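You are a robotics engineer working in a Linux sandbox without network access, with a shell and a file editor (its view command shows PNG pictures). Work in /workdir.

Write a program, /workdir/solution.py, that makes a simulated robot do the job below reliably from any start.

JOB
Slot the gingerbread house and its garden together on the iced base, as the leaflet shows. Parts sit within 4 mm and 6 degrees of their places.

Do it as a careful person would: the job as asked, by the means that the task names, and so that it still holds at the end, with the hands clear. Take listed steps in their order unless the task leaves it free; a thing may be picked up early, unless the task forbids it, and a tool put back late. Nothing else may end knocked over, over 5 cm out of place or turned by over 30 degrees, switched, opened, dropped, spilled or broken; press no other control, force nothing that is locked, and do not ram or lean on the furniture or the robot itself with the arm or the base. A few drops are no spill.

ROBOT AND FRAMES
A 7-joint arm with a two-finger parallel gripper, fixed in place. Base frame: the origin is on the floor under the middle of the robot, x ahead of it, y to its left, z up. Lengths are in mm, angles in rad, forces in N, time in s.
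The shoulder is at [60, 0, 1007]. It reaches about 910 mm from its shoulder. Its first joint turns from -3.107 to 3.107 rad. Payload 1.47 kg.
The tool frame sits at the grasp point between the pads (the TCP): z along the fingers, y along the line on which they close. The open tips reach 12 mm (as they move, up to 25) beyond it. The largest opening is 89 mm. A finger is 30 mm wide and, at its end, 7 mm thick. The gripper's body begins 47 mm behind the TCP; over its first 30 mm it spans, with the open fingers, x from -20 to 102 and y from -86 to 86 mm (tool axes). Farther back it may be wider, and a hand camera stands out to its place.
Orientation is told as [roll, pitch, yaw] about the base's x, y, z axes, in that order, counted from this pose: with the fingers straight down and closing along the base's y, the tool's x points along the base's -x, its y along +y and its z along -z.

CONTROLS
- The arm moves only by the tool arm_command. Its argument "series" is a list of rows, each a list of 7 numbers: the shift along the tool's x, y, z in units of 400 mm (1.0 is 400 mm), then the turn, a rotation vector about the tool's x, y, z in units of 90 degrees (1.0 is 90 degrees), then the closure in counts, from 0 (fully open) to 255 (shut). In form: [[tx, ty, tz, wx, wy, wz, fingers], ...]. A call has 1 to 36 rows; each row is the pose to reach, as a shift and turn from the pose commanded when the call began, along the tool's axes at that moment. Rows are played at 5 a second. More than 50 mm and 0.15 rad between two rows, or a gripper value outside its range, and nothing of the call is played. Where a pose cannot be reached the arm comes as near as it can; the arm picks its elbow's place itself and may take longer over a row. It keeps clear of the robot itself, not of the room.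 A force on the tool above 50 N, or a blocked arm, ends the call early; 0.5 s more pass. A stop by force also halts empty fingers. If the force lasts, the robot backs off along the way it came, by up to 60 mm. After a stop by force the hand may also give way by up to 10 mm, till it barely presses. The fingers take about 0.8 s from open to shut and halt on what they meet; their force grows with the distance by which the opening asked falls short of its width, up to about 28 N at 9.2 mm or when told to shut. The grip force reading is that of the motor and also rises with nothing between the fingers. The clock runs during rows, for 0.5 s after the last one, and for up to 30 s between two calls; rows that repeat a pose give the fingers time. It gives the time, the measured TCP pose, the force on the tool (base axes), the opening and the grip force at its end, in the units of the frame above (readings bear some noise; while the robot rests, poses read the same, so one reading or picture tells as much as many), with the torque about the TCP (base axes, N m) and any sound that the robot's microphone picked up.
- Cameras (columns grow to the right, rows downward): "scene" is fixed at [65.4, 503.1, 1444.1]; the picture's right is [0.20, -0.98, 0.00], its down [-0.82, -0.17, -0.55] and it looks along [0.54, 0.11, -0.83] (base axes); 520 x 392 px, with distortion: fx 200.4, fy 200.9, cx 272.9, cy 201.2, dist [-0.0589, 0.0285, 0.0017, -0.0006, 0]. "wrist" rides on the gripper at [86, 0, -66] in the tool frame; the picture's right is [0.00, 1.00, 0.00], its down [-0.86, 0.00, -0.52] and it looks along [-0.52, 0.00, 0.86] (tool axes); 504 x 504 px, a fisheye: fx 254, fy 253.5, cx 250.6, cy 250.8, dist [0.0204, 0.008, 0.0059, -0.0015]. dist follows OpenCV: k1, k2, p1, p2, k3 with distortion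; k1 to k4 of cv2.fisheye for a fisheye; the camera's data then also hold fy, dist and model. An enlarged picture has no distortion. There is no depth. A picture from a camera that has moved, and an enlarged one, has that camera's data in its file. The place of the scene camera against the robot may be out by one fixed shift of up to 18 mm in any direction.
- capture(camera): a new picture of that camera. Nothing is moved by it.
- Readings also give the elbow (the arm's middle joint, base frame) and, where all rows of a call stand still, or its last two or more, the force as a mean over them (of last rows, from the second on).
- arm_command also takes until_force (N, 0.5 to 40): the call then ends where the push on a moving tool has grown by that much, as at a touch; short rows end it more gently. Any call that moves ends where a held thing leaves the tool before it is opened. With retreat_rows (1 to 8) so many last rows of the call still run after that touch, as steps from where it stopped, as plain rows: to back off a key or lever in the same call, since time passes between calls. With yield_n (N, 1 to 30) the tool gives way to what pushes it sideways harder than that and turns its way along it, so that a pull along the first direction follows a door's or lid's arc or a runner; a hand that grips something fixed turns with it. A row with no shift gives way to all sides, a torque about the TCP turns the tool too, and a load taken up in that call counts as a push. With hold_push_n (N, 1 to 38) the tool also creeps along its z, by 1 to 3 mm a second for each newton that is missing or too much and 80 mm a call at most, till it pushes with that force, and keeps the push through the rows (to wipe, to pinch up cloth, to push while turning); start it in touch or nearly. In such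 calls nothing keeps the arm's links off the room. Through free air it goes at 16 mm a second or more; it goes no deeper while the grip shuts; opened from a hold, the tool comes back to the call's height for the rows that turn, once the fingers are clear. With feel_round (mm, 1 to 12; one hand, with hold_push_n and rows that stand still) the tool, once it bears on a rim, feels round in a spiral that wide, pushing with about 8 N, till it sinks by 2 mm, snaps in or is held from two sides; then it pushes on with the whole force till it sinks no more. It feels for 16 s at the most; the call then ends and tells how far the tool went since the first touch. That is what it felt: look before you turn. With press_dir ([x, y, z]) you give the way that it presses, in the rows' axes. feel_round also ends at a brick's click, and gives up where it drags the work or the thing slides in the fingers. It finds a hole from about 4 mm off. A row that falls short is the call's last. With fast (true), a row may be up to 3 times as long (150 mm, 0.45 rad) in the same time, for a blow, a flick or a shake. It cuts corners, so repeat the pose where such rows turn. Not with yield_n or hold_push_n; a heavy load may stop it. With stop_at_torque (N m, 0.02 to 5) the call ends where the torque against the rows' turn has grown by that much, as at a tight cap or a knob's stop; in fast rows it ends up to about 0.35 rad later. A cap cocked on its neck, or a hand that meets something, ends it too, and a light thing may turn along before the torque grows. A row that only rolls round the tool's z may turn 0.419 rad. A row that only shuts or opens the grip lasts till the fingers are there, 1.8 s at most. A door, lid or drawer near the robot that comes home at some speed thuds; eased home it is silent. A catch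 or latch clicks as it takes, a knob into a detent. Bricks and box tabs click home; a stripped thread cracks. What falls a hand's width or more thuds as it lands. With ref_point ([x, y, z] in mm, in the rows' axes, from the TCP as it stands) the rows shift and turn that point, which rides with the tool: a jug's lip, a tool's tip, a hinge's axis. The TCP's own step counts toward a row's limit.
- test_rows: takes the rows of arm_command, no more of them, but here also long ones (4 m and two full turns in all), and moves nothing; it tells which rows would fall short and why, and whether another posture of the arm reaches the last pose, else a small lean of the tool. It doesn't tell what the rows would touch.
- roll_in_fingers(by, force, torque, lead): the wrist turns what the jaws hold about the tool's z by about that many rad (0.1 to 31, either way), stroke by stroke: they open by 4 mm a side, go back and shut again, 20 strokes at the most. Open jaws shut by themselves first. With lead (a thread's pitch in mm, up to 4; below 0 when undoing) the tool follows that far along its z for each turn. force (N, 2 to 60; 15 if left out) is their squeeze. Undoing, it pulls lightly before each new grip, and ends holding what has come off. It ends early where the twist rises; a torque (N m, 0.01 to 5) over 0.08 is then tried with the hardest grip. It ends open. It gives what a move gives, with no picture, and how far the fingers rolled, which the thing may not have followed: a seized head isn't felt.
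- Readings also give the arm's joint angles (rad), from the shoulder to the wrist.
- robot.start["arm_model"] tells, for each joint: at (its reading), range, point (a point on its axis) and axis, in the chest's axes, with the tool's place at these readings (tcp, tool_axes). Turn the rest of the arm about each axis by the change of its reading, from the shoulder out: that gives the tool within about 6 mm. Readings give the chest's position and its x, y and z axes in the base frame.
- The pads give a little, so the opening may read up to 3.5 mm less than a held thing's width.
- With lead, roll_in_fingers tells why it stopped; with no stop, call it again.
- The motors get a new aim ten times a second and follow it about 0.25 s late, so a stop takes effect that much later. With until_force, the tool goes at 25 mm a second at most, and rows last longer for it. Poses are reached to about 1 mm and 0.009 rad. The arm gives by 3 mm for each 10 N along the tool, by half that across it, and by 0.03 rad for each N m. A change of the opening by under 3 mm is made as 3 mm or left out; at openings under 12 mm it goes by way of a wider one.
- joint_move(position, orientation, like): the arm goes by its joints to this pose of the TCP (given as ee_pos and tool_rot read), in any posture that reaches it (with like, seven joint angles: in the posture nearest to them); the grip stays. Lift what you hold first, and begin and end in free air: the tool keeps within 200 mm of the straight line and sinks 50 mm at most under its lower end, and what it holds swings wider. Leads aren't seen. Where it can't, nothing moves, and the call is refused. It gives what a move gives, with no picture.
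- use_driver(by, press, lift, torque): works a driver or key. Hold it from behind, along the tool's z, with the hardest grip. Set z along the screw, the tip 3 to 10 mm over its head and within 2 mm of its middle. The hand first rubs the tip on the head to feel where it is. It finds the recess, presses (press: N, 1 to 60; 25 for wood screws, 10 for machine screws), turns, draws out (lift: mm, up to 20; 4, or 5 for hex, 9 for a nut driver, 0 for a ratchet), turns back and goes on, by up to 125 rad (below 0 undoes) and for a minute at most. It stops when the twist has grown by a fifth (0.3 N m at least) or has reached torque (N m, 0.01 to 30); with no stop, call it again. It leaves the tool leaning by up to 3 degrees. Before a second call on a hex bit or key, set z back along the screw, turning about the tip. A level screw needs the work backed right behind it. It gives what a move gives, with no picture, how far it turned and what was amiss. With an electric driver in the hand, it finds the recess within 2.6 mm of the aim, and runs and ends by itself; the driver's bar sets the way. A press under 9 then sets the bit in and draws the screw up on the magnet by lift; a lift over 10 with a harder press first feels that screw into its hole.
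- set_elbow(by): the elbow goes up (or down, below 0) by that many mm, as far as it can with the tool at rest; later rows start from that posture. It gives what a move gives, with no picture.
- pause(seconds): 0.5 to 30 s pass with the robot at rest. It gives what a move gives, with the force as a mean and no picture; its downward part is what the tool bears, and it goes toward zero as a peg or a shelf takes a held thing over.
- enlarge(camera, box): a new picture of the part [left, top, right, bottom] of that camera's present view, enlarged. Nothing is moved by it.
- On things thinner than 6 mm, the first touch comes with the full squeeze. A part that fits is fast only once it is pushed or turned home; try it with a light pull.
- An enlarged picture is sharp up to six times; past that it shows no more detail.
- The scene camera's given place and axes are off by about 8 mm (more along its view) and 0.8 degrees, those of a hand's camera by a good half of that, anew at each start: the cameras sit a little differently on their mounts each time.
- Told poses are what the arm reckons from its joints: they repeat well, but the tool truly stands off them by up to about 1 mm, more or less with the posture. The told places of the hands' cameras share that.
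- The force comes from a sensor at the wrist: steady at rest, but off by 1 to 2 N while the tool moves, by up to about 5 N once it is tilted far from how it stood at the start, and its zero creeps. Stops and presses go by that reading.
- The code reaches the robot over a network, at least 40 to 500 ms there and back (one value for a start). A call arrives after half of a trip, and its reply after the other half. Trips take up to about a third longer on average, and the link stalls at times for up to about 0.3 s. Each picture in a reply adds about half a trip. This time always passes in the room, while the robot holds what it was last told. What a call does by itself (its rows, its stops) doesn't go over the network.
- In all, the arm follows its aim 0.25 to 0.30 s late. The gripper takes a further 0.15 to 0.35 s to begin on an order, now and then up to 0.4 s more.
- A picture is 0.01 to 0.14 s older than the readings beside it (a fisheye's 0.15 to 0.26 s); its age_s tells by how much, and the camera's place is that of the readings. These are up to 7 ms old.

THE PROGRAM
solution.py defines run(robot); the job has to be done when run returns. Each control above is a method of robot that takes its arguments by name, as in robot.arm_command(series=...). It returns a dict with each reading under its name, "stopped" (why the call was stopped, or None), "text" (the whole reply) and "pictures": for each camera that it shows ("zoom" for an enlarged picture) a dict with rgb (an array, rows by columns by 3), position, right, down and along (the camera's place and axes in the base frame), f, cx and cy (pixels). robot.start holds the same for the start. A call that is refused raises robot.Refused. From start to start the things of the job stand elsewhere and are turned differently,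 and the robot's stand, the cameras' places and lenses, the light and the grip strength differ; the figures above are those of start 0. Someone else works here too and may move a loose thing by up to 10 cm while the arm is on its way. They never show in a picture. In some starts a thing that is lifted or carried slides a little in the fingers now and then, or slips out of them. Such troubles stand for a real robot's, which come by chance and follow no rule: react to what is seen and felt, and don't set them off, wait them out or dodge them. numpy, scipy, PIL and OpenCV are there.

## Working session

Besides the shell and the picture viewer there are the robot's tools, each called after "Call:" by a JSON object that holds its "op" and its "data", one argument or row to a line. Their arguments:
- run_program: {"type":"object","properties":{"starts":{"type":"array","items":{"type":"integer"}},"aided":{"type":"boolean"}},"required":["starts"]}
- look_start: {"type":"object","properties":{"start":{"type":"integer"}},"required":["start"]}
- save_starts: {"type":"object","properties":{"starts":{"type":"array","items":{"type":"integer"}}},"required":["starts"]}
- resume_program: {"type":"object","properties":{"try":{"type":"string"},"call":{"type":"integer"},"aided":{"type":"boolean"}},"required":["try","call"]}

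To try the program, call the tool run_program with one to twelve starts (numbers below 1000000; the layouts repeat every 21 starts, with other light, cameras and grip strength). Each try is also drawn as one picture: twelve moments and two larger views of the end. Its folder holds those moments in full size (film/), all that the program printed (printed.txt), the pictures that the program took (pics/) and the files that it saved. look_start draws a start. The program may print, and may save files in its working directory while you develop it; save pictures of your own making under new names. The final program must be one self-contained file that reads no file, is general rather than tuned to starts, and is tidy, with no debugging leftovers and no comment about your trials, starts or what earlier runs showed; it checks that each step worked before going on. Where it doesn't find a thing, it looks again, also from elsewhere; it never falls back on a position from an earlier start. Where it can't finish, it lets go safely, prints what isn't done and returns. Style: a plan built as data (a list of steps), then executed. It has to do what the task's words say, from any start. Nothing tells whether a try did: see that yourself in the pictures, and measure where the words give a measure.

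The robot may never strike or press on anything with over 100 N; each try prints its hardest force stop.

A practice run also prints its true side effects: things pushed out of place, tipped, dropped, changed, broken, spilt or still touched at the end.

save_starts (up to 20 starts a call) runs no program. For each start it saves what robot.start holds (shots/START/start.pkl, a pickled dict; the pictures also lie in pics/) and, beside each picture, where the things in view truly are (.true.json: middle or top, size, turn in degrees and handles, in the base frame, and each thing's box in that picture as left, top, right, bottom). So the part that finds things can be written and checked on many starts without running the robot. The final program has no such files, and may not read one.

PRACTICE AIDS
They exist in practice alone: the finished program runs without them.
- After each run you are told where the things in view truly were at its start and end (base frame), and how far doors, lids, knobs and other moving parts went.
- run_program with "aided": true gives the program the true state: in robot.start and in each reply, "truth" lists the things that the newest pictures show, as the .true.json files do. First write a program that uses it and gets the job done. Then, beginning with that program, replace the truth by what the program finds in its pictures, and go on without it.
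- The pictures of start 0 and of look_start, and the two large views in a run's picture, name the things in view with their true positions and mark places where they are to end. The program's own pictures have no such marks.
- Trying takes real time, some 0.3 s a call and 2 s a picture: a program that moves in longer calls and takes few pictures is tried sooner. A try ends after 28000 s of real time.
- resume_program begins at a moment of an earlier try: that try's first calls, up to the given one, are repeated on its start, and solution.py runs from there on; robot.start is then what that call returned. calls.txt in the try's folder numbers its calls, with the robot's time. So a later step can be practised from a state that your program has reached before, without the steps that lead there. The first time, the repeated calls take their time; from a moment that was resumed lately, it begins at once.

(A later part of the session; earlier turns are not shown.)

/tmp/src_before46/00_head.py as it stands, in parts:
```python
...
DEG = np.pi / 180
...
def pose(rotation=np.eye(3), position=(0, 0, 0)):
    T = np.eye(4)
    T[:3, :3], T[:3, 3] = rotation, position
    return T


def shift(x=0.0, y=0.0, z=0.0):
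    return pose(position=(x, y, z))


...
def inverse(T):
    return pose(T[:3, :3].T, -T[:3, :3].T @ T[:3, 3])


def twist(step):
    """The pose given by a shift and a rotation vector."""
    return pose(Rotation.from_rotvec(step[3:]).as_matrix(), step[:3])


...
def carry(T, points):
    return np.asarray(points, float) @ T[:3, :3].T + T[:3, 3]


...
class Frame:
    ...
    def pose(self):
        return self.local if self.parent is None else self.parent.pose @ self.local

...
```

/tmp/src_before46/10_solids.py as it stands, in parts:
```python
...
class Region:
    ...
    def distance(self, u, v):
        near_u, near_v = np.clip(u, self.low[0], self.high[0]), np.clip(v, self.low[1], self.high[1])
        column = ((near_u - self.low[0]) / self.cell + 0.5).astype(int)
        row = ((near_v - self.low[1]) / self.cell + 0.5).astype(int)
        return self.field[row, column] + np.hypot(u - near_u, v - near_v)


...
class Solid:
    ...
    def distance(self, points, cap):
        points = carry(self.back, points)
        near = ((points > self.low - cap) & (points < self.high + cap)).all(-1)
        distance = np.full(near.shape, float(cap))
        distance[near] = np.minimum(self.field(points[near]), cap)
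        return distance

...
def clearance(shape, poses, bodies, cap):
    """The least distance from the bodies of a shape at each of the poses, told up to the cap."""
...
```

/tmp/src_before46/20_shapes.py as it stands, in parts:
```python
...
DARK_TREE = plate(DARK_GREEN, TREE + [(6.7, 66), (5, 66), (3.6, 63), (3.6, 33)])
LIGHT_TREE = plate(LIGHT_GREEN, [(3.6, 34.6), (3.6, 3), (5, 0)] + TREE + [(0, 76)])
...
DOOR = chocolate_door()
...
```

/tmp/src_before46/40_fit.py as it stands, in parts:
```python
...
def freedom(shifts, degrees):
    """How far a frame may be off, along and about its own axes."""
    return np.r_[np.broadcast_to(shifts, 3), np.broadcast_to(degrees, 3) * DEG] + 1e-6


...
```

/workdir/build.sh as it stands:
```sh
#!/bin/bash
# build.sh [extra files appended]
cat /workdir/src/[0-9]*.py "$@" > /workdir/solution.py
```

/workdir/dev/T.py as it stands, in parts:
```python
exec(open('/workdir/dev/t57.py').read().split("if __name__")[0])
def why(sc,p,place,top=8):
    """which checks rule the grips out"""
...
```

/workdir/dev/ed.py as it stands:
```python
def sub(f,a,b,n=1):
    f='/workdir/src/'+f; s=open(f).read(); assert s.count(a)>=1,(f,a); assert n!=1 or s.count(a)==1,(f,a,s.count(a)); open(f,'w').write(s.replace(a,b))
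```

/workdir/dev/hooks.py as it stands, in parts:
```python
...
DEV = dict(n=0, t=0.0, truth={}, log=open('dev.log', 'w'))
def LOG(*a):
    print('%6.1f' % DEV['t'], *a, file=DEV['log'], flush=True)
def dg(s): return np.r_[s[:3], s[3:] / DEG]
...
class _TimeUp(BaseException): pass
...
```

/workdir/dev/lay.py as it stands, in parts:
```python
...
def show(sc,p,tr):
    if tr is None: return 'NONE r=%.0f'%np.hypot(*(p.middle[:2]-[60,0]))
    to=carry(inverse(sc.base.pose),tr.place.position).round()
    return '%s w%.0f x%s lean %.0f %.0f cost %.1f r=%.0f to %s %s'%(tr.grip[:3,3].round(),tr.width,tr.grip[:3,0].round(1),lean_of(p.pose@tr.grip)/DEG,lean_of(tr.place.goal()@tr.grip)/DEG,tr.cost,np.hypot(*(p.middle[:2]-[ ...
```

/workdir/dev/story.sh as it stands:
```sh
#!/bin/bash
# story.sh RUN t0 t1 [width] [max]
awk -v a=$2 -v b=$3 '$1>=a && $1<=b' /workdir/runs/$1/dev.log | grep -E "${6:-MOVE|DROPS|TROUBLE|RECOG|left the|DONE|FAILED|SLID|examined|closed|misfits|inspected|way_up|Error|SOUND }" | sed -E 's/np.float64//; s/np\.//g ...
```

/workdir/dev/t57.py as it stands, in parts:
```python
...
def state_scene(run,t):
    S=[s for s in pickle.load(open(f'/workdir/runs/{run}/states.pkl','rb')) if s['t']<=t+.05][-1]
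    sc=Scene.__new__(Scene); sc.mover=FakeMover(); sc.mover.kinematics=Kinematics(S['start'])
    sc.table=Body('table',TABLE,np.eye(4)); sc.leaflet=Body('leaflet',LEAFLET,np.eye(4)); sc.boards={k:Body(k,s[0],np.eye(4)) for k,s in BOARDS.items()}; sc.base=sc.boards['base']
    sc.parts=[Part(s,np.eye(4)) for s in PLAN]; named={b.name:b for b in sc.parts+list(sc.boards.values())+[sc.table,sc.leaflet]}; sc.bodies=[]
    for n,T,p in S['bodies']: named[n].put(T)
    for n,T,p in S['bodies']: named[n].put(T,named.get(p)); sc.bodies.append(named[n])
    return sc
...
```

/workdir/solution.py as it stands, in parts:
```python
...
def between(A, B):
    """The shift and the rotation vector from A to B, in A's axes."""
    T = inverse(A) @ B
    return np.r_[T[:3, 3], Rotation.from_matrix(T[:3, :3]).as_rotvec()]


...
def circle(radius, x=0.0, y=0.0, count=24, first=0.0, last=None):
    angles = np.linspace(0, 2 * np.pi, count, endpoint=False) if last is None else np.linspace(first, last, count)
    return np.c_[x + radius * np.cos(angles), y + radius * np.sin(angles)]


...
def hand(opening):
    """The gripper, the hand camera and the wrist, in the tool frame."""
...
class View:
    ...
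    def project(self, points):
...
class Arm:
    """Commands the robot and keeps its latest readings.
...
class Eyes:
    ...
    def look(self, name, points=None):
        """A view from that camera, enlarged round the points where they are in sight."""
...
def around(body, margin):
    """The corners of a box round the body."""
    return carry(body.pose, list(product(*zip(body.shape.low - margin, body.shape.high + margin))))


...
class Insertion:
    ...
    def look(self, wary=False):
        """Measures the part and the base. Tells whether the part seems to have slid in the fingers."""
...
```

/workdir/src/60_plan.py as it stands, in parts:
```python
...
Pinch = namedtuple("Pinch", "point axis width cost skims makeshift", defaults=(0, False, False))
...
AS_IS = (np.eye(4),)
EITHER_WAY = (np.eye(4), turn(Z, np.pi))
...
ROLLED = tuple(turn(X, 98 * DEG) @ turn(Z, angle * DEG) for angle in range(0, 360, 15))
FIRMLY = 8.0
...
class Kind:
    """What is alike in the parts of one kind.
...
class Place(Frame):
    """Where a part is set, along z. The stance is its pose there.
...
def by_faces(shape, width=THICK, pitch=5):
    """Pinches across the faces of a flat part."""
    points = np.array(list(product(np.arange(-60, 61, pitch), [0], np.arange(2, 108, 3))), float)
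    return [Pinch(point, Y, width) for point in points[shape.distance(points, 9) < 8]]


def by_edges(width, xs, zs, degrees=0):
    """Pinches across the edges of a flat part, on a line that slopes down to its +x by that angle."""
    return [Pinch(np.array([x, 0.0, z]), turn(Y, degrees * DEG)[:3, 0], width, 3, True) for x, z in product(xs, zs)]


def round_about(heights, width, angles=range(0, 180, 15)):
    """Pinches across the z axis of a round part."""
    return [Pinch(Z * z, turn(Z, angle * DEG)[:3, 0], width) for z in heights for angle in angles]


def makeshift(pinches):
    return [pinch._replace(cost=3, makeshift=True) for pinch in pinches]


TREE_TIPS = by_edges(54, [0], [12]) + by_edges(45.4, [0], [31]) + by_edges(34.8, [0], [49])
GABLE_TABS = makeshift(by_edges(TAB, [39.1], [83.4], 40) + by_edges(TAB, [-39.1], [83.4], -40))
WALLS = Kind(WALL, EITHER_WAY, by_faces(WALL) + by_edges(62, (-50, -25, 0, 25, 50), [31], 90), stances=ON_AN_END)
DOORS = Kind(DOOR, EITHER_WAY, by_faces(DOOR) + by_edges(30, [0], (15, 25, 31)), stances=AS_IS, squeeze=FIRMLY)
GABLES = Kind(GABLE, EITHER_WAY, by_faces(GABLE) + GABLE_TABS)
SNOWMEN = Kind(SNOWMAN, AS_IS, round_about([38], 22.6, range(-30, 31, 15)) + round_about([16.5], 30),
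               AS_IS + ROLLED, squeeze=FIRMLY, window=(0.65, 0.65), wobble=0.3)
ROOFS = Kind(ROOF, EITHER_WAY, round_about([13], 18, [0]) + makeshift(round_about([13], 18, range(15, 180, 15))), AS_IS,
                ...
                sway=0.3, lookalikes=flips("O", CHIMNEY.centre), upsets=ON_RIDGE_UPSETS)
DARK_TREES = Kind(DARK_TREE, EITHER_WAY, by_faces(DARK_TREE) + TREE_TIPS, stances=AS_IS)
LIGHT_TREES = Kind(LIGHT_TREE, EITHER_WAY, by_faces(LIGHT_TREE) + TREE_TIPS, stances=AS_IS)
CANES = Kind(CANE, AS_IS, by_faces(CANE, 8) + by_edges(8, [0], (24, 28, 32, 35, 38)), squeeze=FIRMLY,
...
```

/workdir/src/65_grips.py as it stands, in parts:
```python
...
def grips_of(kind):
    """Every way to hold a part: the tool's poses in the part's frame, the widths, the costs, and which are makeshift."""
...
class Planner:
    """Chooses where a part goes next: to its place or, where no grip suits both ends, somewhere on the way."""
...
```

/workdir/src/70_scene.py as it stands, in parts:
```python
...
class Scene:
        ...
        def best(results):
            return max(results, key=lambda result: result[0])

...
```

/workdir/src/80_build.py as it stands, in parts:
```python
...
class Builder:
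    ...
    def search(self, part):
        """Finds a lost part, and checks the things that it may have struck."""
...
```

```bash
cd /workdir; cat > /tmp/e.py <<'E'
import sys; sys.path.insert(0,'/workdir/dev')
from ed import sub
sub('60_plan.py','''TREE_TIPS = by_edges''','''def end_to_end(length):
    return makeshift(by_edges(length, [0], [length / 2], 90))


TREE_TIPS = by_edges''')
sub('60_plan.py','''DOORS = Kind(DOOR, EITHER_WAY, by_faces(DOOR) + by_edges(30, [0], (15, 25, 31)), stances=AS_IS, squeeze=FIRMLY)
''','''DOORS = Kind(DOOR, EITHER_WAY, by_faces(DOOR) + by_edges(30, [0], (15, 25, 31)) + end_to_end(49), stances=AS_IS,
             squeeze=FIRMLY)
''')
sub('60_plan.py','''by_faces(DARK_TREE) + TREE_TIPS,''','''by_faces(DARK_TREE) + TREE_TIPS + end_to_end(66),''')
sub('60_plan.py','''by_faces(LIGHT_TREE) + TREE_TIPS,''','''by_faces(LIGHT_TREE) + TREE_TIPS + end_to_end(76),''')
sub('60_plan.py','''round_about([16.5], 30),
               AS_IS + ROLLED,''','''round_about([16.5], 30)
               + makeshift([Pinch(28.5 * Z, Z, 57)]), AS_IS + ROLLED,''')
E
python3 /tmp/e.py; ./build.sh; cat > /tmp/a.py <<'E'
exec(open('/workdir/dev/T.py').read())
for k in (DARK_TREES,LIGHT_TREES,DOORS,SNOWMEN):
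    g,w,c,m=grips_of(k); print(m.sum(), c[m].min() if m.any() else None)
for run,t,k in (('046_start103',2266.6,10),('045_start103',1942.7,10),('045_start103',2150.4,10),('045_start103',2533.8,10),('045_start103',1043.9,5)):
    sc=state_scene(run,t); p=sc.parts[k]; pl=Planner(sc); t0=time.time()
    print(p.middle,p.pose[2,:3]); why(sc,p,Place(p.pose,None,0))
    tr=pl.best(p,[Place(p.pose,None,0)]); print(tr and show(sc,p,tr),time.time()-t0)
E
python3 /tmp/a.py
```

```text
528 8.48165715741464
488 10.378397370642652
568 8.181832089175622
2160 6.028341289131573
[273.99 503.88 759.9 ] [0.4  0.9  0.16]
   w6 17008, lean 1984, strain 1984, stubA 280, stubB 280, roomA 0 
   w35 404, lean 186, strain 120, stubA 76, stubB 76, roomA 0 
   w45 448, lean 202, strain 118, stubA 0 
   w54 540, lean 238, strain 152, stubA 0 
   w66 528, lean 210, strain 210, stubA 184, stubB 184, roomA 36, postA 36, post2A 36, backA 36, roomB 36, postB 36, post2B 36, backB 36 best 11.1
[ 5. 17. 33.] w66 x[1. 0. 0.] lean 26 26 cost 11.1 r=547 to [-159.   11.   -9.] LAY 1.0172617435455322
[274.34 503.67 759.25] [0.41 0.9  0.16]
   w6 17008, lean 1984, strain 1984, stubA 200, stubB 200, roomA 0 
   w35 404, lean 186, strain 120, stubA 70, stubB 70, roomA 0 
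   w45 448, lean 202, strain 118, stubA 0 
   w54 540, lean 238, strain 152, stubA 0 
   w66 528, lean 210, strain 210, stubA 146, stubB 146, roomA 12, postA 12, post2A 12, backA 12, roomB 12, postB 12, post2B 12, backB 12 best 11.1
[ 5. 17. 33.] w66 x[1. 0. 0.] lean 26 26 cost 11.1 r=547 to [-159.   10.   -9.] LAY 0.7107791900634766
[276.58 514.   753.16] [-0.21 -0.97  0.12]
   w6 17008, lean 0 
   w35 404, lean 192, strain 120, stubA 0 
   w45 448, lean 212, strain 130, stubA 0 
   w54 540, lean 250, strain 154, stubA 0 
   w66 528, lean 228, strain 228, stubA 74, stubB 74, roomA 6, postA 6, post2A 6, backA 6, roomB 6, postB 6, post2B 6, backB 6 best 10.5
[  5. -17.  33.] w66 x[-1.  0. -0.] lean 14 14 cost 10.5 r=558 to [-163.   21.  -14.] LAY 0.32214808464050293
[275.95 514.41 753.17] [0.23 0.97 0.11]
   w6 17008, lean 0 
   w35 404, lean 192, strain 124, stubA 0 
   w45 448, lean 212, strain 130, stubA 0 
   w54 540, lean 250, strain 154, stubA 0 
   w66 528, lean 228, strain 228, stubA 142, stubB 142, roomA 10, postA 10, post2A 10, backA 10, roomB 10, postB 10, post2B 10, backB 10 best 10.5
[-5. 17. 33.] w66 x[1. 0. 0.] lean 15 15 cost 10.5 r=558 to [-164.   20.  -13.] LAY 0.4242105484008789
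[449.68 250.14 756.02] [-0.5   0.86 -0.14]
   w23 2210, lean 780, strain 720, stubA 0 
   w30 25152, lean 5952, strain 4962, stubA 6, stubB 6, roomA 0 
   w57 2160, lean 780, strain 780, stubA 38, stubB 38, roomA 0 
None 0.34215426445007324
```

```bash
cd /workdir; ./build.sh dev/_state.py dev/hooks.py; echo "DEV['only']=[10]; DEV['limit']=600" >> solution.py
```

```text
(no output)
```

Call:
{"op": "resume_program", "data": {
  "try": "045_start103",
  "call": 981
}}

```text
start 103: the program ran to its end; ended at 2548 s after 213 calls; force stops 1, the hardest at 50 N; side effects: none; picture: runs/047_start103/film.png
truly, at the start (base frame, mm): iced house base middle [390.0, 406.0, 750.0], turned -48.0 degrees; gingerbread side wall middle [128.0, 699.0, 780.0], turned -36.0 degrees; gingerbread gable middle [164.0, 747.0, 803.0], turned -36.0 degrees; dark tree half middle [65.0, 671.0, 782.0], turned -36.0 degrees; light tree half middle [173.0, 591.0, 787.0], turned -36.0 degrees; gingerbread fence middle [57.0, 602.0, 767.0], turned -36.0 degrees; gingerbread roof panel middle [584.0, 252.0, 772.0], turned -42.0 degrees; candy cane middle [492.0, 183.0, 782.0], turned -42.0 degrees; gingerbread side wall middle [235.0, 621.0, 780.0], turned -36.0 degrees; gingerbread gable middle [270.0, 669.0, 803.0], turned -36.0 degrees; dark tree half middle [119.0, 632.0, 782.0], turned -36.0 degrees; light tree half middle [226.0, 552.0, 787.0], turned -36.0 degrees; gingerbread fence middle [163.0, 524.0, 767.0], turned -36.0 degrees; gingerbread roof panel middle [679.0, 166.0, 772.0], turned -42.0 degrees; candy cane middle [537.0, 143.0, 782.0], turned -42.0 degrees; chocolate door middle [78.0, 519.0, 773.0], turned -36.0 degrees
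truly, at the end (base frame, mm): iced house base middle [390.0, 406.0, 750.0], turned -48.0 degrees; gingerbread side wall middle [449.0, 400.0, 783.0], turned 42.0 degrees; gingerbread gable middle [390.0, 406.0, 806.0], turned -48.0 degrees; dark tree half middle [256.0, 485.0, 757.0], turned 157.0 degrees; light tree half middle [173.0, 592.0, 787.0], turned -36.0 degrees; gingerbread fence middle [57.0, 602.0, 767.0], turned -36.0 degrees; gingerbread roof panel middle [390.0, 465.0, 840.0], turned 132.0 degrees; candy cane middle [492.0, 183.0, 782.0], turned -42.0 degrees; gingerbread side wall middle [389.0, 466.0, 783.0], turned 42.0 degrees; gingerbread gable middle [449.0, 460.0, 806.0], turned -48.0 degrees; dark tree half middle [296.0, 458.0, 785.0], turned 132.0 degrees; light tree half middle [227.0, 551.0, 787.0], turned -36.0 degrees; gingerbread fence middle [163.0, 524.0, 767.0], turned -36.0 degrees; gingerbread roof panel middle [449.0, 401.0, 840.0], turned -48.0 degrees; candy cane middle [537.0, 143.0, 782.0], turned -42.0 degrees; chocolate door middle [381.0, 398.0, 776.0], turned 132.0 degrees
TIME UP
```

```bash
cd /workdir; dev/story.sh 047_start103 0 3400 150 70 "MOVE|TROUBLE|RECOG|left the|FAILED|SLID|closed|Error|pushed|misfits|examined|DONE"
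```

```text
1942.8 MOVE right dark tree half
1980.1 TROUBLE the fingers missed the right dark tree half
1991.5 RECOGNISE (True_, True_) [274. 506. 770.] [271.2 502. 758.8] [0.42 0.89 0.16] 
2008.5 examined True [-262.1 41.3 -1.5 80.2 -5.9 35.5] 
2012.1 misfits base ['left side wall', 'right side wall', 'door', 'back gable', 'front gable', 'left dark tree half']
2024.7 examined True [0.1 0.5 0.4 0.1 0.2 0. ] 
2034.3 examined True [ 0.3 -0.2 -0.3 -0.5 -0.3 -0.5] 
2038.5 misfits rack []
2066.9 closed 56.4 F 2.7 joints [ 1.56 0.76 -0.3 1.56 -0.19 1.16 1.89]
2070.9 TROUBLE the fingers missed the right dark tree half
2082.9 RECOGNISE (True_, True_) [270. 503. 770.] [267.9 498.4 759. ] [-0.4 -0.9 0.18] 
2100.2 examined True [262.5 -37. -1.5 -79.8 5.1 37.3] 
2103.8 misfits base ['left side wall', 'right side wall', 'door', 'back gable', 'front gable', 'left dark tree half']
2116.4 examined True [ 0. 0.6 0.4 0.1 0.1 -0.1] 
2126.3 examined True [ 0.3 -0.2 -0.2 -0.5 -0.2 -0.5] 
2130.5 misfits rack []
2159.8 closed 56.8 F 2.7 joints [ 1.53 0.73 -0.27 1.59 -0.24 1.15 1.89]
2163.8 TROUBLE the fingers missed the right dark tree half
2175.8 RECOGNISE (True_, True_) [267. 500. 770.] [264.5 495.3 759.1] [-0.4 -0.9 0.18] 
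2193.6 examined True [262. -32.5 -1.5 -79.7 5. 37.2] 
2197.2 misfits base ['left side wall', 'right side wall', 'door', 'back gable', 'front gable', 'left dark tree half']
2209.8 examined True [-0. 0.6 0.4 0.1 0.1 -0.1] 
2219.4 examined True [ 0.4 -0.2 -0.3 -0.5 -0.3 -0.5] 
2223.6 misfits rack []
2256.6 TROUBLE the fingers missed the right dark tree half
2268.6 RECOGNISE (True_, True_) [264. 497. 770.] [261.5 491.9 759.3] [-0.41 -0.9 0.18] 
2286.1 examined True [261.7 -27.9 -1.4 -79.5 5.2 37.6] 
2289.8 misfits base ['left side wall', 'right side wall', 'door', 'back gable', 'front gable', 'left dark tree half']
2302.6 examined True [-0. 0.6 0.4 0.1 0.2 -0.1] 
2312.4 examined True [ 0.4 -0.2 -0.3 -0.5 -0.3 -0.6] 
2316.4 misfits rack []
2346.1 TROUBLE the fingers missed the right dark tree half
2358.0 RECOGNISE (True_, True_) [261. 493. 770.] [258.1 488.5 759.4] [-0.41 -0.89 0.19] 
2374.4 examined True [261.2 -22.8 -2. -79.4 3.2 35.2] 
2378.7 misfits base ['left side wall', 'right side wall', 'door', 'back gable', 'front gable']
2392.2 examined True [-0. 0.6 0.3 0.1 0.1 -0.1] 
2396.6 misfits rack []
2426.2 closed 57.6 F 1.3 joints [ 1.62 0.7 -0.37 1.66 -0.13 1.11 1.81]
2430.2 TROUBLE the fingers missed the right dark tree half
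2441.8 RECOGNISE (True_, True_) [258. 490. 770.] [256.2 486. 759.6] [-0.41 -0.89 0.2 ] 
2457.5 examined True [261.6 -18.3 -1.6 -79. 3.8 39.6] 
2461.0 misfits base ['left side wall', 'right side wall', 'door', 'back gable', 'front gable', 'left dark tree half']
2473.3 examined True [-0.1 0.6 0.3 0.1 0.1 -0.2] 
2482.7 examined True [ 0.4 -0.4 -0.3 -0.6 -0.3 -0.2] 
2487.7 misfits rack []
2487.7 SLIDE plan None
2487.7 TROUBLE no grip suits the right dark tree half
2521.0 RECOGNISE (True_, True_) [257. 486. 770.] [256.2 486.2 759.6] [-0.41 -0.89 0.2 ] 
2537.7 examined True [260.8 -20. -2.4 -78.1 3.9 35.5] 
2542.0 misfits base ['left side wall', 'right side wall', 'door', 'back gable', 'front gable']
```

```bash
cd /workdir; dev/story.sh 047_start103 1942 2072 190 40 "STOP|guarded|closed|TROUBLE|measured"; grep -n "STOP" runs/047_start103/dev.log | cut -c1-200 | head; ls runs/047_start103/film | head -20; grep -n "" runs/047_start103/calls.txt | sed -n '975,1000p' | cut -c1-160
```

```text
1967.4 measured True 
1969.3 measured True 
1972.6 guarded True None [0.3, 0.2, 0.4]
1975.1 guarded True None [0.5, 0.1, 0.9]
1980.1 TROUBLE the fingers missed the right dark tree half
2058.1 measured True 
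2059.9 measured True 
2063.2 guarded True None [0.2, 0.3, 0.5]
2065.6 guarded True None [0.3, 0.3, 0.5]
2066.9 closed 56.4 F 2.7 joints [ 1.56 0.76 -0.3 1.56 -0.19 1.16 1.89]
2070.9 TROUBLE the fingers missed the right dark tree half
627:2252.7   STOP stopped in row 1: the force on the tool passed its limit at 50 N (the  [-0.4, 1.6, 3.4] w 58.0
00_1943s.png
01_1943s.png
02_1943s.png
03_2056s.png
04_2166s.png
05_2166s.png
06_2281s.png
07_2281s.png
08_2412s.png
09_2542s.png
10_2542s.png
11_2548s.png
975:975 1934.0 s arm_command
976:976 1936.7 s arm_command
977:977 1937.7 s arm_command
978:978 1939.8 s arm_command
979:979 1940.0 s enlarge
980:980 1942.6 s arm_command
981:981 1942.8 s enlarge
982:982 1943.0 s capture
983:983 1943.2 s capture
984:984 1960.7 s arm_command
985:985 1965.7 s arm_command
986:986 1967.4 s arm_command
987:987 1967.6 s enlarge
988:988 1969.3 s arm_command
989:989 1969.4 s enlarge
990:990 1972.6 s arm_command
991:991 1975.1 s arm_command
992:992 1976.5 s arm_command
993:993 1978.0 s arm_command
994:994 1980.1 s arm_command
995:995 1982.1 s arm_command
996:996 1982.3 s enlarge
997:997 1986.8 s arm_command
998:998 1987.0 s enlarge
999:999 1991.5 s arm_command
1000:1000 1991.7 s enlarge
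```

```bash
cd /workdir; grep -E "^ *(1967.4|1969.3|2059.9|2245|2246|2247|2248|2249|225[0-6])" runs/047_start103/dev.log | cut -c1-170; python3 - <<'E'
import cv2,numpy as np,re
L=open('/workdir/runs/047_start103/dev.log').read().split('\n')
fs=[re.search(r'fit\d+',L[i-2]).group(0) for i,l in enumerate(L) if 'measured' in l][:4]
ims=[cv2.imread(f'/workdir/runs/047_start103/{f}.jpg') for f in fs]
cv2.imwrite('/workdir/v/a.png',np.hstack(ims))
E
```

```text
1967.4   fit001 0.1s right_dark_tree_half 174/0.78
1967.4         Frame [-0.48  2.01  0.    0.   -0.   -0.56] 
1967.4   measured True 
1969.3   fit002 0.1s right_dark_tree_half 152/0.70
1969.3         Frame [-0.03 -0.07 -0.   -0.   -0.    0.51] 
1969.3   measured True 
2059.9   fit030 0.1s right_dark_tree_half 152/0.70
2059.9         Frame [-0.11  0.05 -0.   -0.   -0.    1.34] 
2059.9   measured True 
2246.0   fit086 0.1s right_dark_tree_half 138/0.63
2246.0         Frame [ 0.09 -0.25 -0.   -0.   -0.    0.53] 
2246.0   measured True 
2249.2   guarded True None [0.2, 0.4, 1.0]
2251.5   guarded True None [0.4, 0.3, 0.5]
2252.7   STOP stopped in row 1: the force on the tool passed its limit at 50 N (the  [-0.4, 1.6, 3.4] w 58.0
2256.6 TROUBLE the fingers missed the right dark tree half
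2256.6   route [ 0.  0. 35.] [-0.  0.  0.] 0.2s
```

View /workdir/v/a.png

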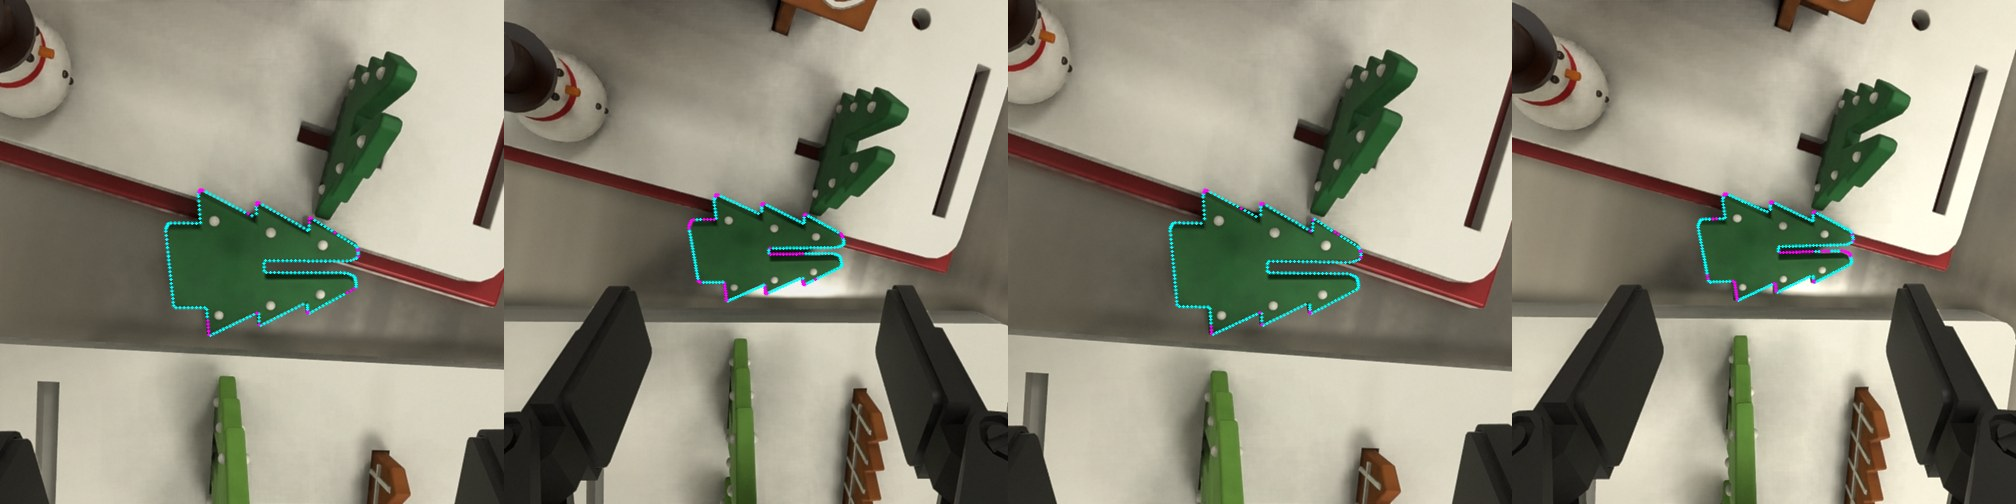

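```bash
cd /workdir; sed -n 95,184p src/10_solids.py; cat > /tmp/a.py <<'E'
exec(open('/workdir/dev/T.py').read())
from scipy.optimize import minimize, least_squares
def sink(sc,part,g=5):
    start,middle=part.pose,shift(*part.middle)
    leeway=freedom((0.5,0.5,1.5),(1.5,1.5,0.5))
    near=[b for b in sc.bodies if b is not part and clearance(part.shape,start,[b],8)[0]<8]
    def moved(step): return middle@twist(step*leeway)@inverse(middle)@start
    def misses(step):
        depths=[np.minimum(0,b.shape.distance(carry(inverse(b.pose)@moved(step),part.shape.points),1)) for b in near]
        return np.concatenate([step+(0,0,g,0,0,0)]+[8*d for d in depths])
    r=least_squares(misses,np.zeros(6),diff_step=None,max_nfev=40)
    return moved(r.x),r.x*leeway/np.r_[1,1,1,DEG,DEG,DEG],[ (b.name,clearance(part.shape,start,[b],8)[0].round(1),clearance(part.shape,moved(r.x),[b],8)[0].round(1)) for b in near]
for run,t,k in (('047_start103',1943,10),('047_start103',2040,10),('047_start103',2225,10),('047_start103',2490,10),('045_start103',2150.4,10),('045_start103',2660,10),('045_start103',1043.9,5),('045_start114',225,1),('045_start114',380,1),('045_start104',1760,13),('045_start103',1660,9)):
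    sc=state_scene(run,t); p=sc.parts[k]; t0=time.time()
    T,x,n=sink(sc,p); print(run,t,p.middle.round(1),p.pose[2,:3],'->',carry(T,p.shape.centre).round(1),T[2,:3],x.round(1),[(a,float(b),float(c)) for a,b,c in n],'%.1fs'%(time.time()-t0))
E
python3 /tmp/a.py
```

```text
    loops = [counterclockwise(outline)] + [counterclockwise(hole)[::-1] for hole in holes]
    rings = [np.array([np.c_[loop, np.full(len(loop), z)] for z in (bottom, top)]) for loop in loops]
    edges = joined(loft_edges(ring, colour, spacing, (-Z, Z)) for ring in rings)
    if rims_only:
        edges = Edges(*(column[edges.right[:, 2] > 0.9] for column in edges))
        edges = edges._replace(left=0.01 * edges.left - Z)
    return Solid(colour, edges, field, frame, [*loops[0].min(0), bottom], [*loops[0].max(0), top])


def lathe(colour, profile, frame=np.eye(4), sides=24, spacing=2.0):
    """The solid swept by a profile of (radius, height), listed from the bottom up."""
    region = Region(mirrored(profile))
    rings = np.array([np.c_[circle(r, count=sides), np.full(sides, z)] for r, z in profile])
    return Solid(colour, loft_edges(rings, colour, spacing),
                 lambda p: region.distance(np.hypot(p[..., 0], p[..., 1]), p[..., 2]),
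                 frame, rings.min((0, 1)), rings.max((0, 1)))


def circle(radius, x=0.0, y=0.0, count=24, first=0.0, last=None):
    angles = np.linspace(0, 2 * np.pi, count, endpoint=False) if last is None else np.linspace(first, last, count)
    return np.c_[x + radius * np.cos(angles), y + radius * np.sin(angles)]


def rectangle(length, width, x=0.0, y=0.0, corner=0.0):
    return np.concatenate([
        circle(corner, x + sx * (length / 2 - corner), y + sy * (width / 2 - corner),
               5 if corner else 1, k * np.pi / 2, (k + 1) * np.pi / 2)
        for k, (sx, sy) in enumerate([(1, 1), (-1, 1), (-1, -1), (1, -1)])])


def mirrored(half):
    """The whole outline from its right half, listed from the bottom up."""
    half = np.array(half, float)
    return np.r_[half, half[half[:, 0] > 0][::-1] * (-1, 1)]


class Shape:
    """A union of solids.

    gloss: how much its edges count even where their colour is off
    clarity: the share of its outline that pictures bring out
    """

    def __init__(self, *solids, gloss=0.0, clarity=1.0):
        self.solids, self.gloss, self.clarity = solids, gloss, clarity
        self.low = np.min([solid.corners.min(0) for solid in solids], 0)
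        self.high = np.max([solid.corners.max(0) for solid in solids], 0)
        self.centre, self.radius = (self.low + self.high) / 2, np.linalg.norm(self.high - self.low) / 2
        edges = joined(solid.edges for solid in solids)
        on_skin = np.abs(self.distance(edges.points)) < 0.7
        self.edges = Edges(*(field[on_skin] for field in edges))
        _, sparse = np.unique(np.round(self.edges.points / 3), axis=0, return_index=True)
        self.points = self.edges.points[sparse]

    def distance(self, points, cap=3.0):
        """The signed distance of the points, told up to the cap."""
        near = ((points > self.low - cap) & (points < self.high + cap)).all(-1)
        distance = np.full(near.shape, float(cap))
        if near.any():
            distance[near] = np.min([solid.distance(points[near], cap) for solid in self.solids], 0)
        return distance


def carry_many(poses, points):
    return points @ poses[:, :3, :3].transpose(0, 2, 1) + poses[:, None, :3, 3]


def stood(shape, T):
    """The pose of a shape, turned as T, with its middle over the origin and its lowest point at z = 0."""
    points = carry(T, shape.edges.points)
    return shift(*-carry(T, shape.centre)[:2], -points[:, 2].min()) @ T


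def clearance(shape, poses, bodies, cap):
    """The least distance from the bodies of a shape at each of the poses, told up to the cap."""
    poses = np.reshape(poses, (-1, 4, 4))
    least = np.full(len(poses), float(cap))
    for body in bodies:
        there = inverse(body.pose) @ poses
        back = np.linalg.inv(there)
        near = least > -1
        for one, other, placed in ((shape, body.shape, there), (body.shape, shape, back)):
            corners = carry_many(placed, np.array(list(product(*zip(one.low, one.high)))))
            near &= ((corners.min(1) < other.high + cap) & (corners.max(1) > other.low - cap)).all(1)
        for one, other, placed in ((shape, body.shape, there), (body.shape, shape, back)):
            if near.any():
                least[near] = np.minimum(least[near], other.distance(carry_many(placed[near], one.points), cap).min(1))
    return least


047_start103 1943 [274.3 503.7 759.2] [0.41 0.9  0.16] -> [274.3 503.7 758.6] [0.42 0.9  0.14] [ 0.   0.  -0.6  0.8 -1.2  0. ] [('table', 0.4, -0.0), ('base', -0.0, -0.0), ('rack', 3.9, 4.3), ('left dark tree half', 1.0, 1.2)] 0.0s
047_start103 2040 [271.2 501.4 758.9] [0.42 0.89 0.19] -> [271.2 501.4 758.7] [0.4  0.9  0.16] [ 0.  -0.  -0.2  2.4  0.1  0. ] [('table', -1.0, -0.0), ('base', -0.1, -0.1), ('rack', 5.1, 4.7), ('left dark tree half', 1.8, 1.1)] 0.1s
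047_start103 2225 [264.9 494.8 759.3] [-0.43 -0.88  0.21] -> [264.9 494.8 758.8] [-0.4  -0.9   0.17] [ 0.  -0.  -0.5  2.6  0.4 -0. ] [('table', -0.8, -0.0), ('base', 0.2, -0.2), ('rack', 3.9, 3.4), ('left dark tree half', 3.0, 3.0)] 0.1s
047_start103 2490 [ 0.  0. 33.] [0. 0. 1.] -> [ 0.   0.  25.5] [0. 0. 1.] [ 0.   0.  -7.5  0.   0.   0. ] [] 0.0s
045_start103 2150.4 [276.6 514.  753.2] [-0.21 -0.97  0.12] -> [276.6 514.  753. ] [-0.25 -0.97  0.07] [-0.  -0.  -0.2  0.8 -3.4 -0. ] [('table', 0.3, -0.0), ('base', -1.6, -0.1), ('rack', 2.1, 2.1)] 0.1s
045_start103 2660 [269.1 508.5 753.4] [-0.26 -0.96  0.11] -> [269.1 508.5 752.8] [-0.25 -0.97  0.07] [ 0.   0.  -0.6  2.3 -1.2  0. ] [('table', -0.6, -0.0), ('base', -0.8, -0.8), ('rack', 1.7, 1.3)] 0.0s
045_start103 1043.9 [449.7 250.1 756. ] [-0.5   0.86 -0.14] -> [449.7 250.1 756.5] [-0.51  0.85 -0.12] [ 0.   0.   0.5  0.4 -1.4 -0. ] [('table', -0.8, -0.1), ('base', -0.4, -0.4)] 0.0s
045_start114 225 [ 0.  0. 31.] [0. 0. 1.] -> [ 0.   0.  23.5] [0. 0. 1.] [ 0.   0.  -7.5  0.   0.   0. ] [] 0.0s
045_start114 380 [288.5 658.6 790.2] [-0.01  0.24  0.97] -> [288.4 658.5 790.7] [-0.    0.25  0.97] [-0.  -0.   0.5  0.5  0.7  0. ] [('rack', -1.2, -0.0), ('back gable', -0.3, -0.1)] 0.0s
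045_start104 1760 [450.9 357.8 768. ] [-0.92  0.17  0.35] -> [450.9 357.8 767.2] [-0.92  0.17  0.35] [-0.   0.  -0.7  0.  -0.   0. ] [('base', 0.7, -0.0), ('right dark tree half', -0.8, -1.0)] 0.1s
045_start103 1660 [ 0.  0. 33.] [0. 0. 1.] -> [ 0.   0.  25.5] [0. 0. 1.] [ 0.   0.  -7.5  0.   0.   0. ] [] 0.0s
```

```bash
cd /workdir; ./build.sh dev/_state.py dev/hooks.py; cat >> solution.py <<'E'
DEV['only']=[10]; DEV['limit']=60
_pinch=Arm.pinch
def _pinch2(self,*a):
    B=DEV['B']; p=B.scene.parts[10]
    def snap(n):
        ims=[]
        for cam in ('wrist','scene'):
            v=B.scene.eyes.look(cam,around(p,20)); im=np.ascontiguousarray(v.picture['rgb'][...,::-1]).copy()
            for u in v.project(carry(self.pose,hand(round(self.opening))[0].points)): cv2.circle(im,tuple(np.clip(u,-999,999).astype(int).tolist()),0,(0,255,255),-1)
            ims.append(cv2.resize(im,(700,700)))
        cv2.imwrite(n,np.hstack(ims)); LOG('snap',self.opening,self.wrench[0],dg(between(p.pose,self.pose)))
    snap('s1.png'); _pinch(self,*a); snap('s2.png'); raise _TimeUp()
Arm.pinch=_pinch2
E
```

```text
(no output)
```

Call:
{"op": "resume_program", "data": {
  "try": "045_start103",
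  "call": 981
}}

```text
start 103: the program ran to its end; ended at 1978 s after 15 calls; force stops 0; side effects: gh fir0 is still touched; picture: runs/048_start103/film.png
truly, at the start (base frame, mm): iced house base middle [390.0, 406.0, 750.0], turned -48.0 degrees; gingerbread side wall middle [128.0, 699.0, 780.0], turned -36.0 degrees; gingerbread gable middle [164.0, 747.0, 803.0], turned -36.0 degrees; dark tree half middle [65.0, 671.0, 782.0], turned -36.0 degrees; light tree half middle [173.0, 591.0, 787.0], turned -36.0 degrees; gingerbread fence middle [57.0, 602.0, 767.0], turned -36.0 degrees; gingerbread roof panel middle [584.0, 252.0, 772.0], turned -42.0 degrees; candy cane middle [492.0, 183.0, 782.0], turned -42.0 degrees; gingerbread side wall middle [235.0, 621.0, 780.0], turned -36.0 degrees; gingerbread gable middle [270.0, 669.0, 803.0], turned -36.0 degrees; dark tree half middle [119.0, 632.0, 782.0], turned -36.0 degrees; light tree half middle [226.0, 552.0, 787.0], turned -36.0 degrees; gingerbread fence middle [163.0, 524.0, 767.0], turned -36.0 degrees; gingerbread roof panel middle [679.0, 166.0, 772.0], turned -42.0 degrees; candy cane middle [537.0, 143.0, 782.0], turned -42.0 degrees; chocolate door middle [78.0, 519.0, 773.0], turned -36.0 degrees
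truly, at the end (base frame, mm): iced house base middle [390.0, 406.0, 750.0], turned -48.0 degrees; gingerbread side wall middle [450.0, 400.0, 783.0], turned 42.0 degrees; gingerbread gable middle [390.0, 406.0, 806.0], turned -48.0 degrees; dark tree half middle [272.0, 501.0, 756.0], turned 153.0 degrees; light tree half middle [173.0, 592.0, 787.0], turned -36.0 degrees; gingerbread roof panel middle [390.0, 465.0, 839.0], turned 132.0 degrees; candy cane middle [492.0, 183.0, 782.0], turned -42.0 degrees; gingerbread side wall middle [389.0, 466.0, 783.0], turned 42.0 degrees; gingerbread gable middle [449.0, 460.0, 806.0], turned -48.0 degrees; dark tree half middle [296.0, 458.0, 785.0], turned 132.0 degrees; light tree half middle [227.0, 551.0, 787.0], turned -36.0 degrees; gingerbread fence middle [163.0, 524.0, 767.0], turned -36.0 degrees; gingerbread roof panel middle [449.0, 401.0, 839.0], turned -48.0 degrees; candy cane middle [537.0, 143.0, 782.0], turned -42.0 degrees; sugar snowman middle [366.0, 536.0, 781.0], turned -46.0 degrees; gingerbread chimney middle [419.0, 433.0, 877.0], turned -48.0 degrees
TIME UP
```

```bash
cd /workdir; grep -E "snap|grip \(" runs/048_start103/dev.log | tail -4 | cut -c1-200; python3 -c "
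import cv2,numpy as np
cv2.imwrite('v/a.png',np.vstack([cv2.imread('runs/048_start103/s%d.png'%k) for k in (1,2)]))"
```

```text
1942.8   grip (array([ 5., 17., 33.]), array([1., 0., 0.]), 'lean 26 0 cost 10.5', 'w', np.float64(66.0), 'to', array([-295., -146.,   -1.])) 0.1s
1942.8   grip (array([ 5., 17., 33.]), array([1., 0., 0.]), 'lean 26 0 cost 12.7', 'w', np.float64(66.0), 'to', array([-295., -146.,   -1.])) 0.1s
1975.3 snap 76.4 [0.  0.1 0.7] [ 5.17 17.89 32.52 90.01  0.19  0.05]
1977.4 snap 57.6 [0.  2.1 3.8] [ 4.89 20.37 31.74 90.08  0.07 -0.02]
```

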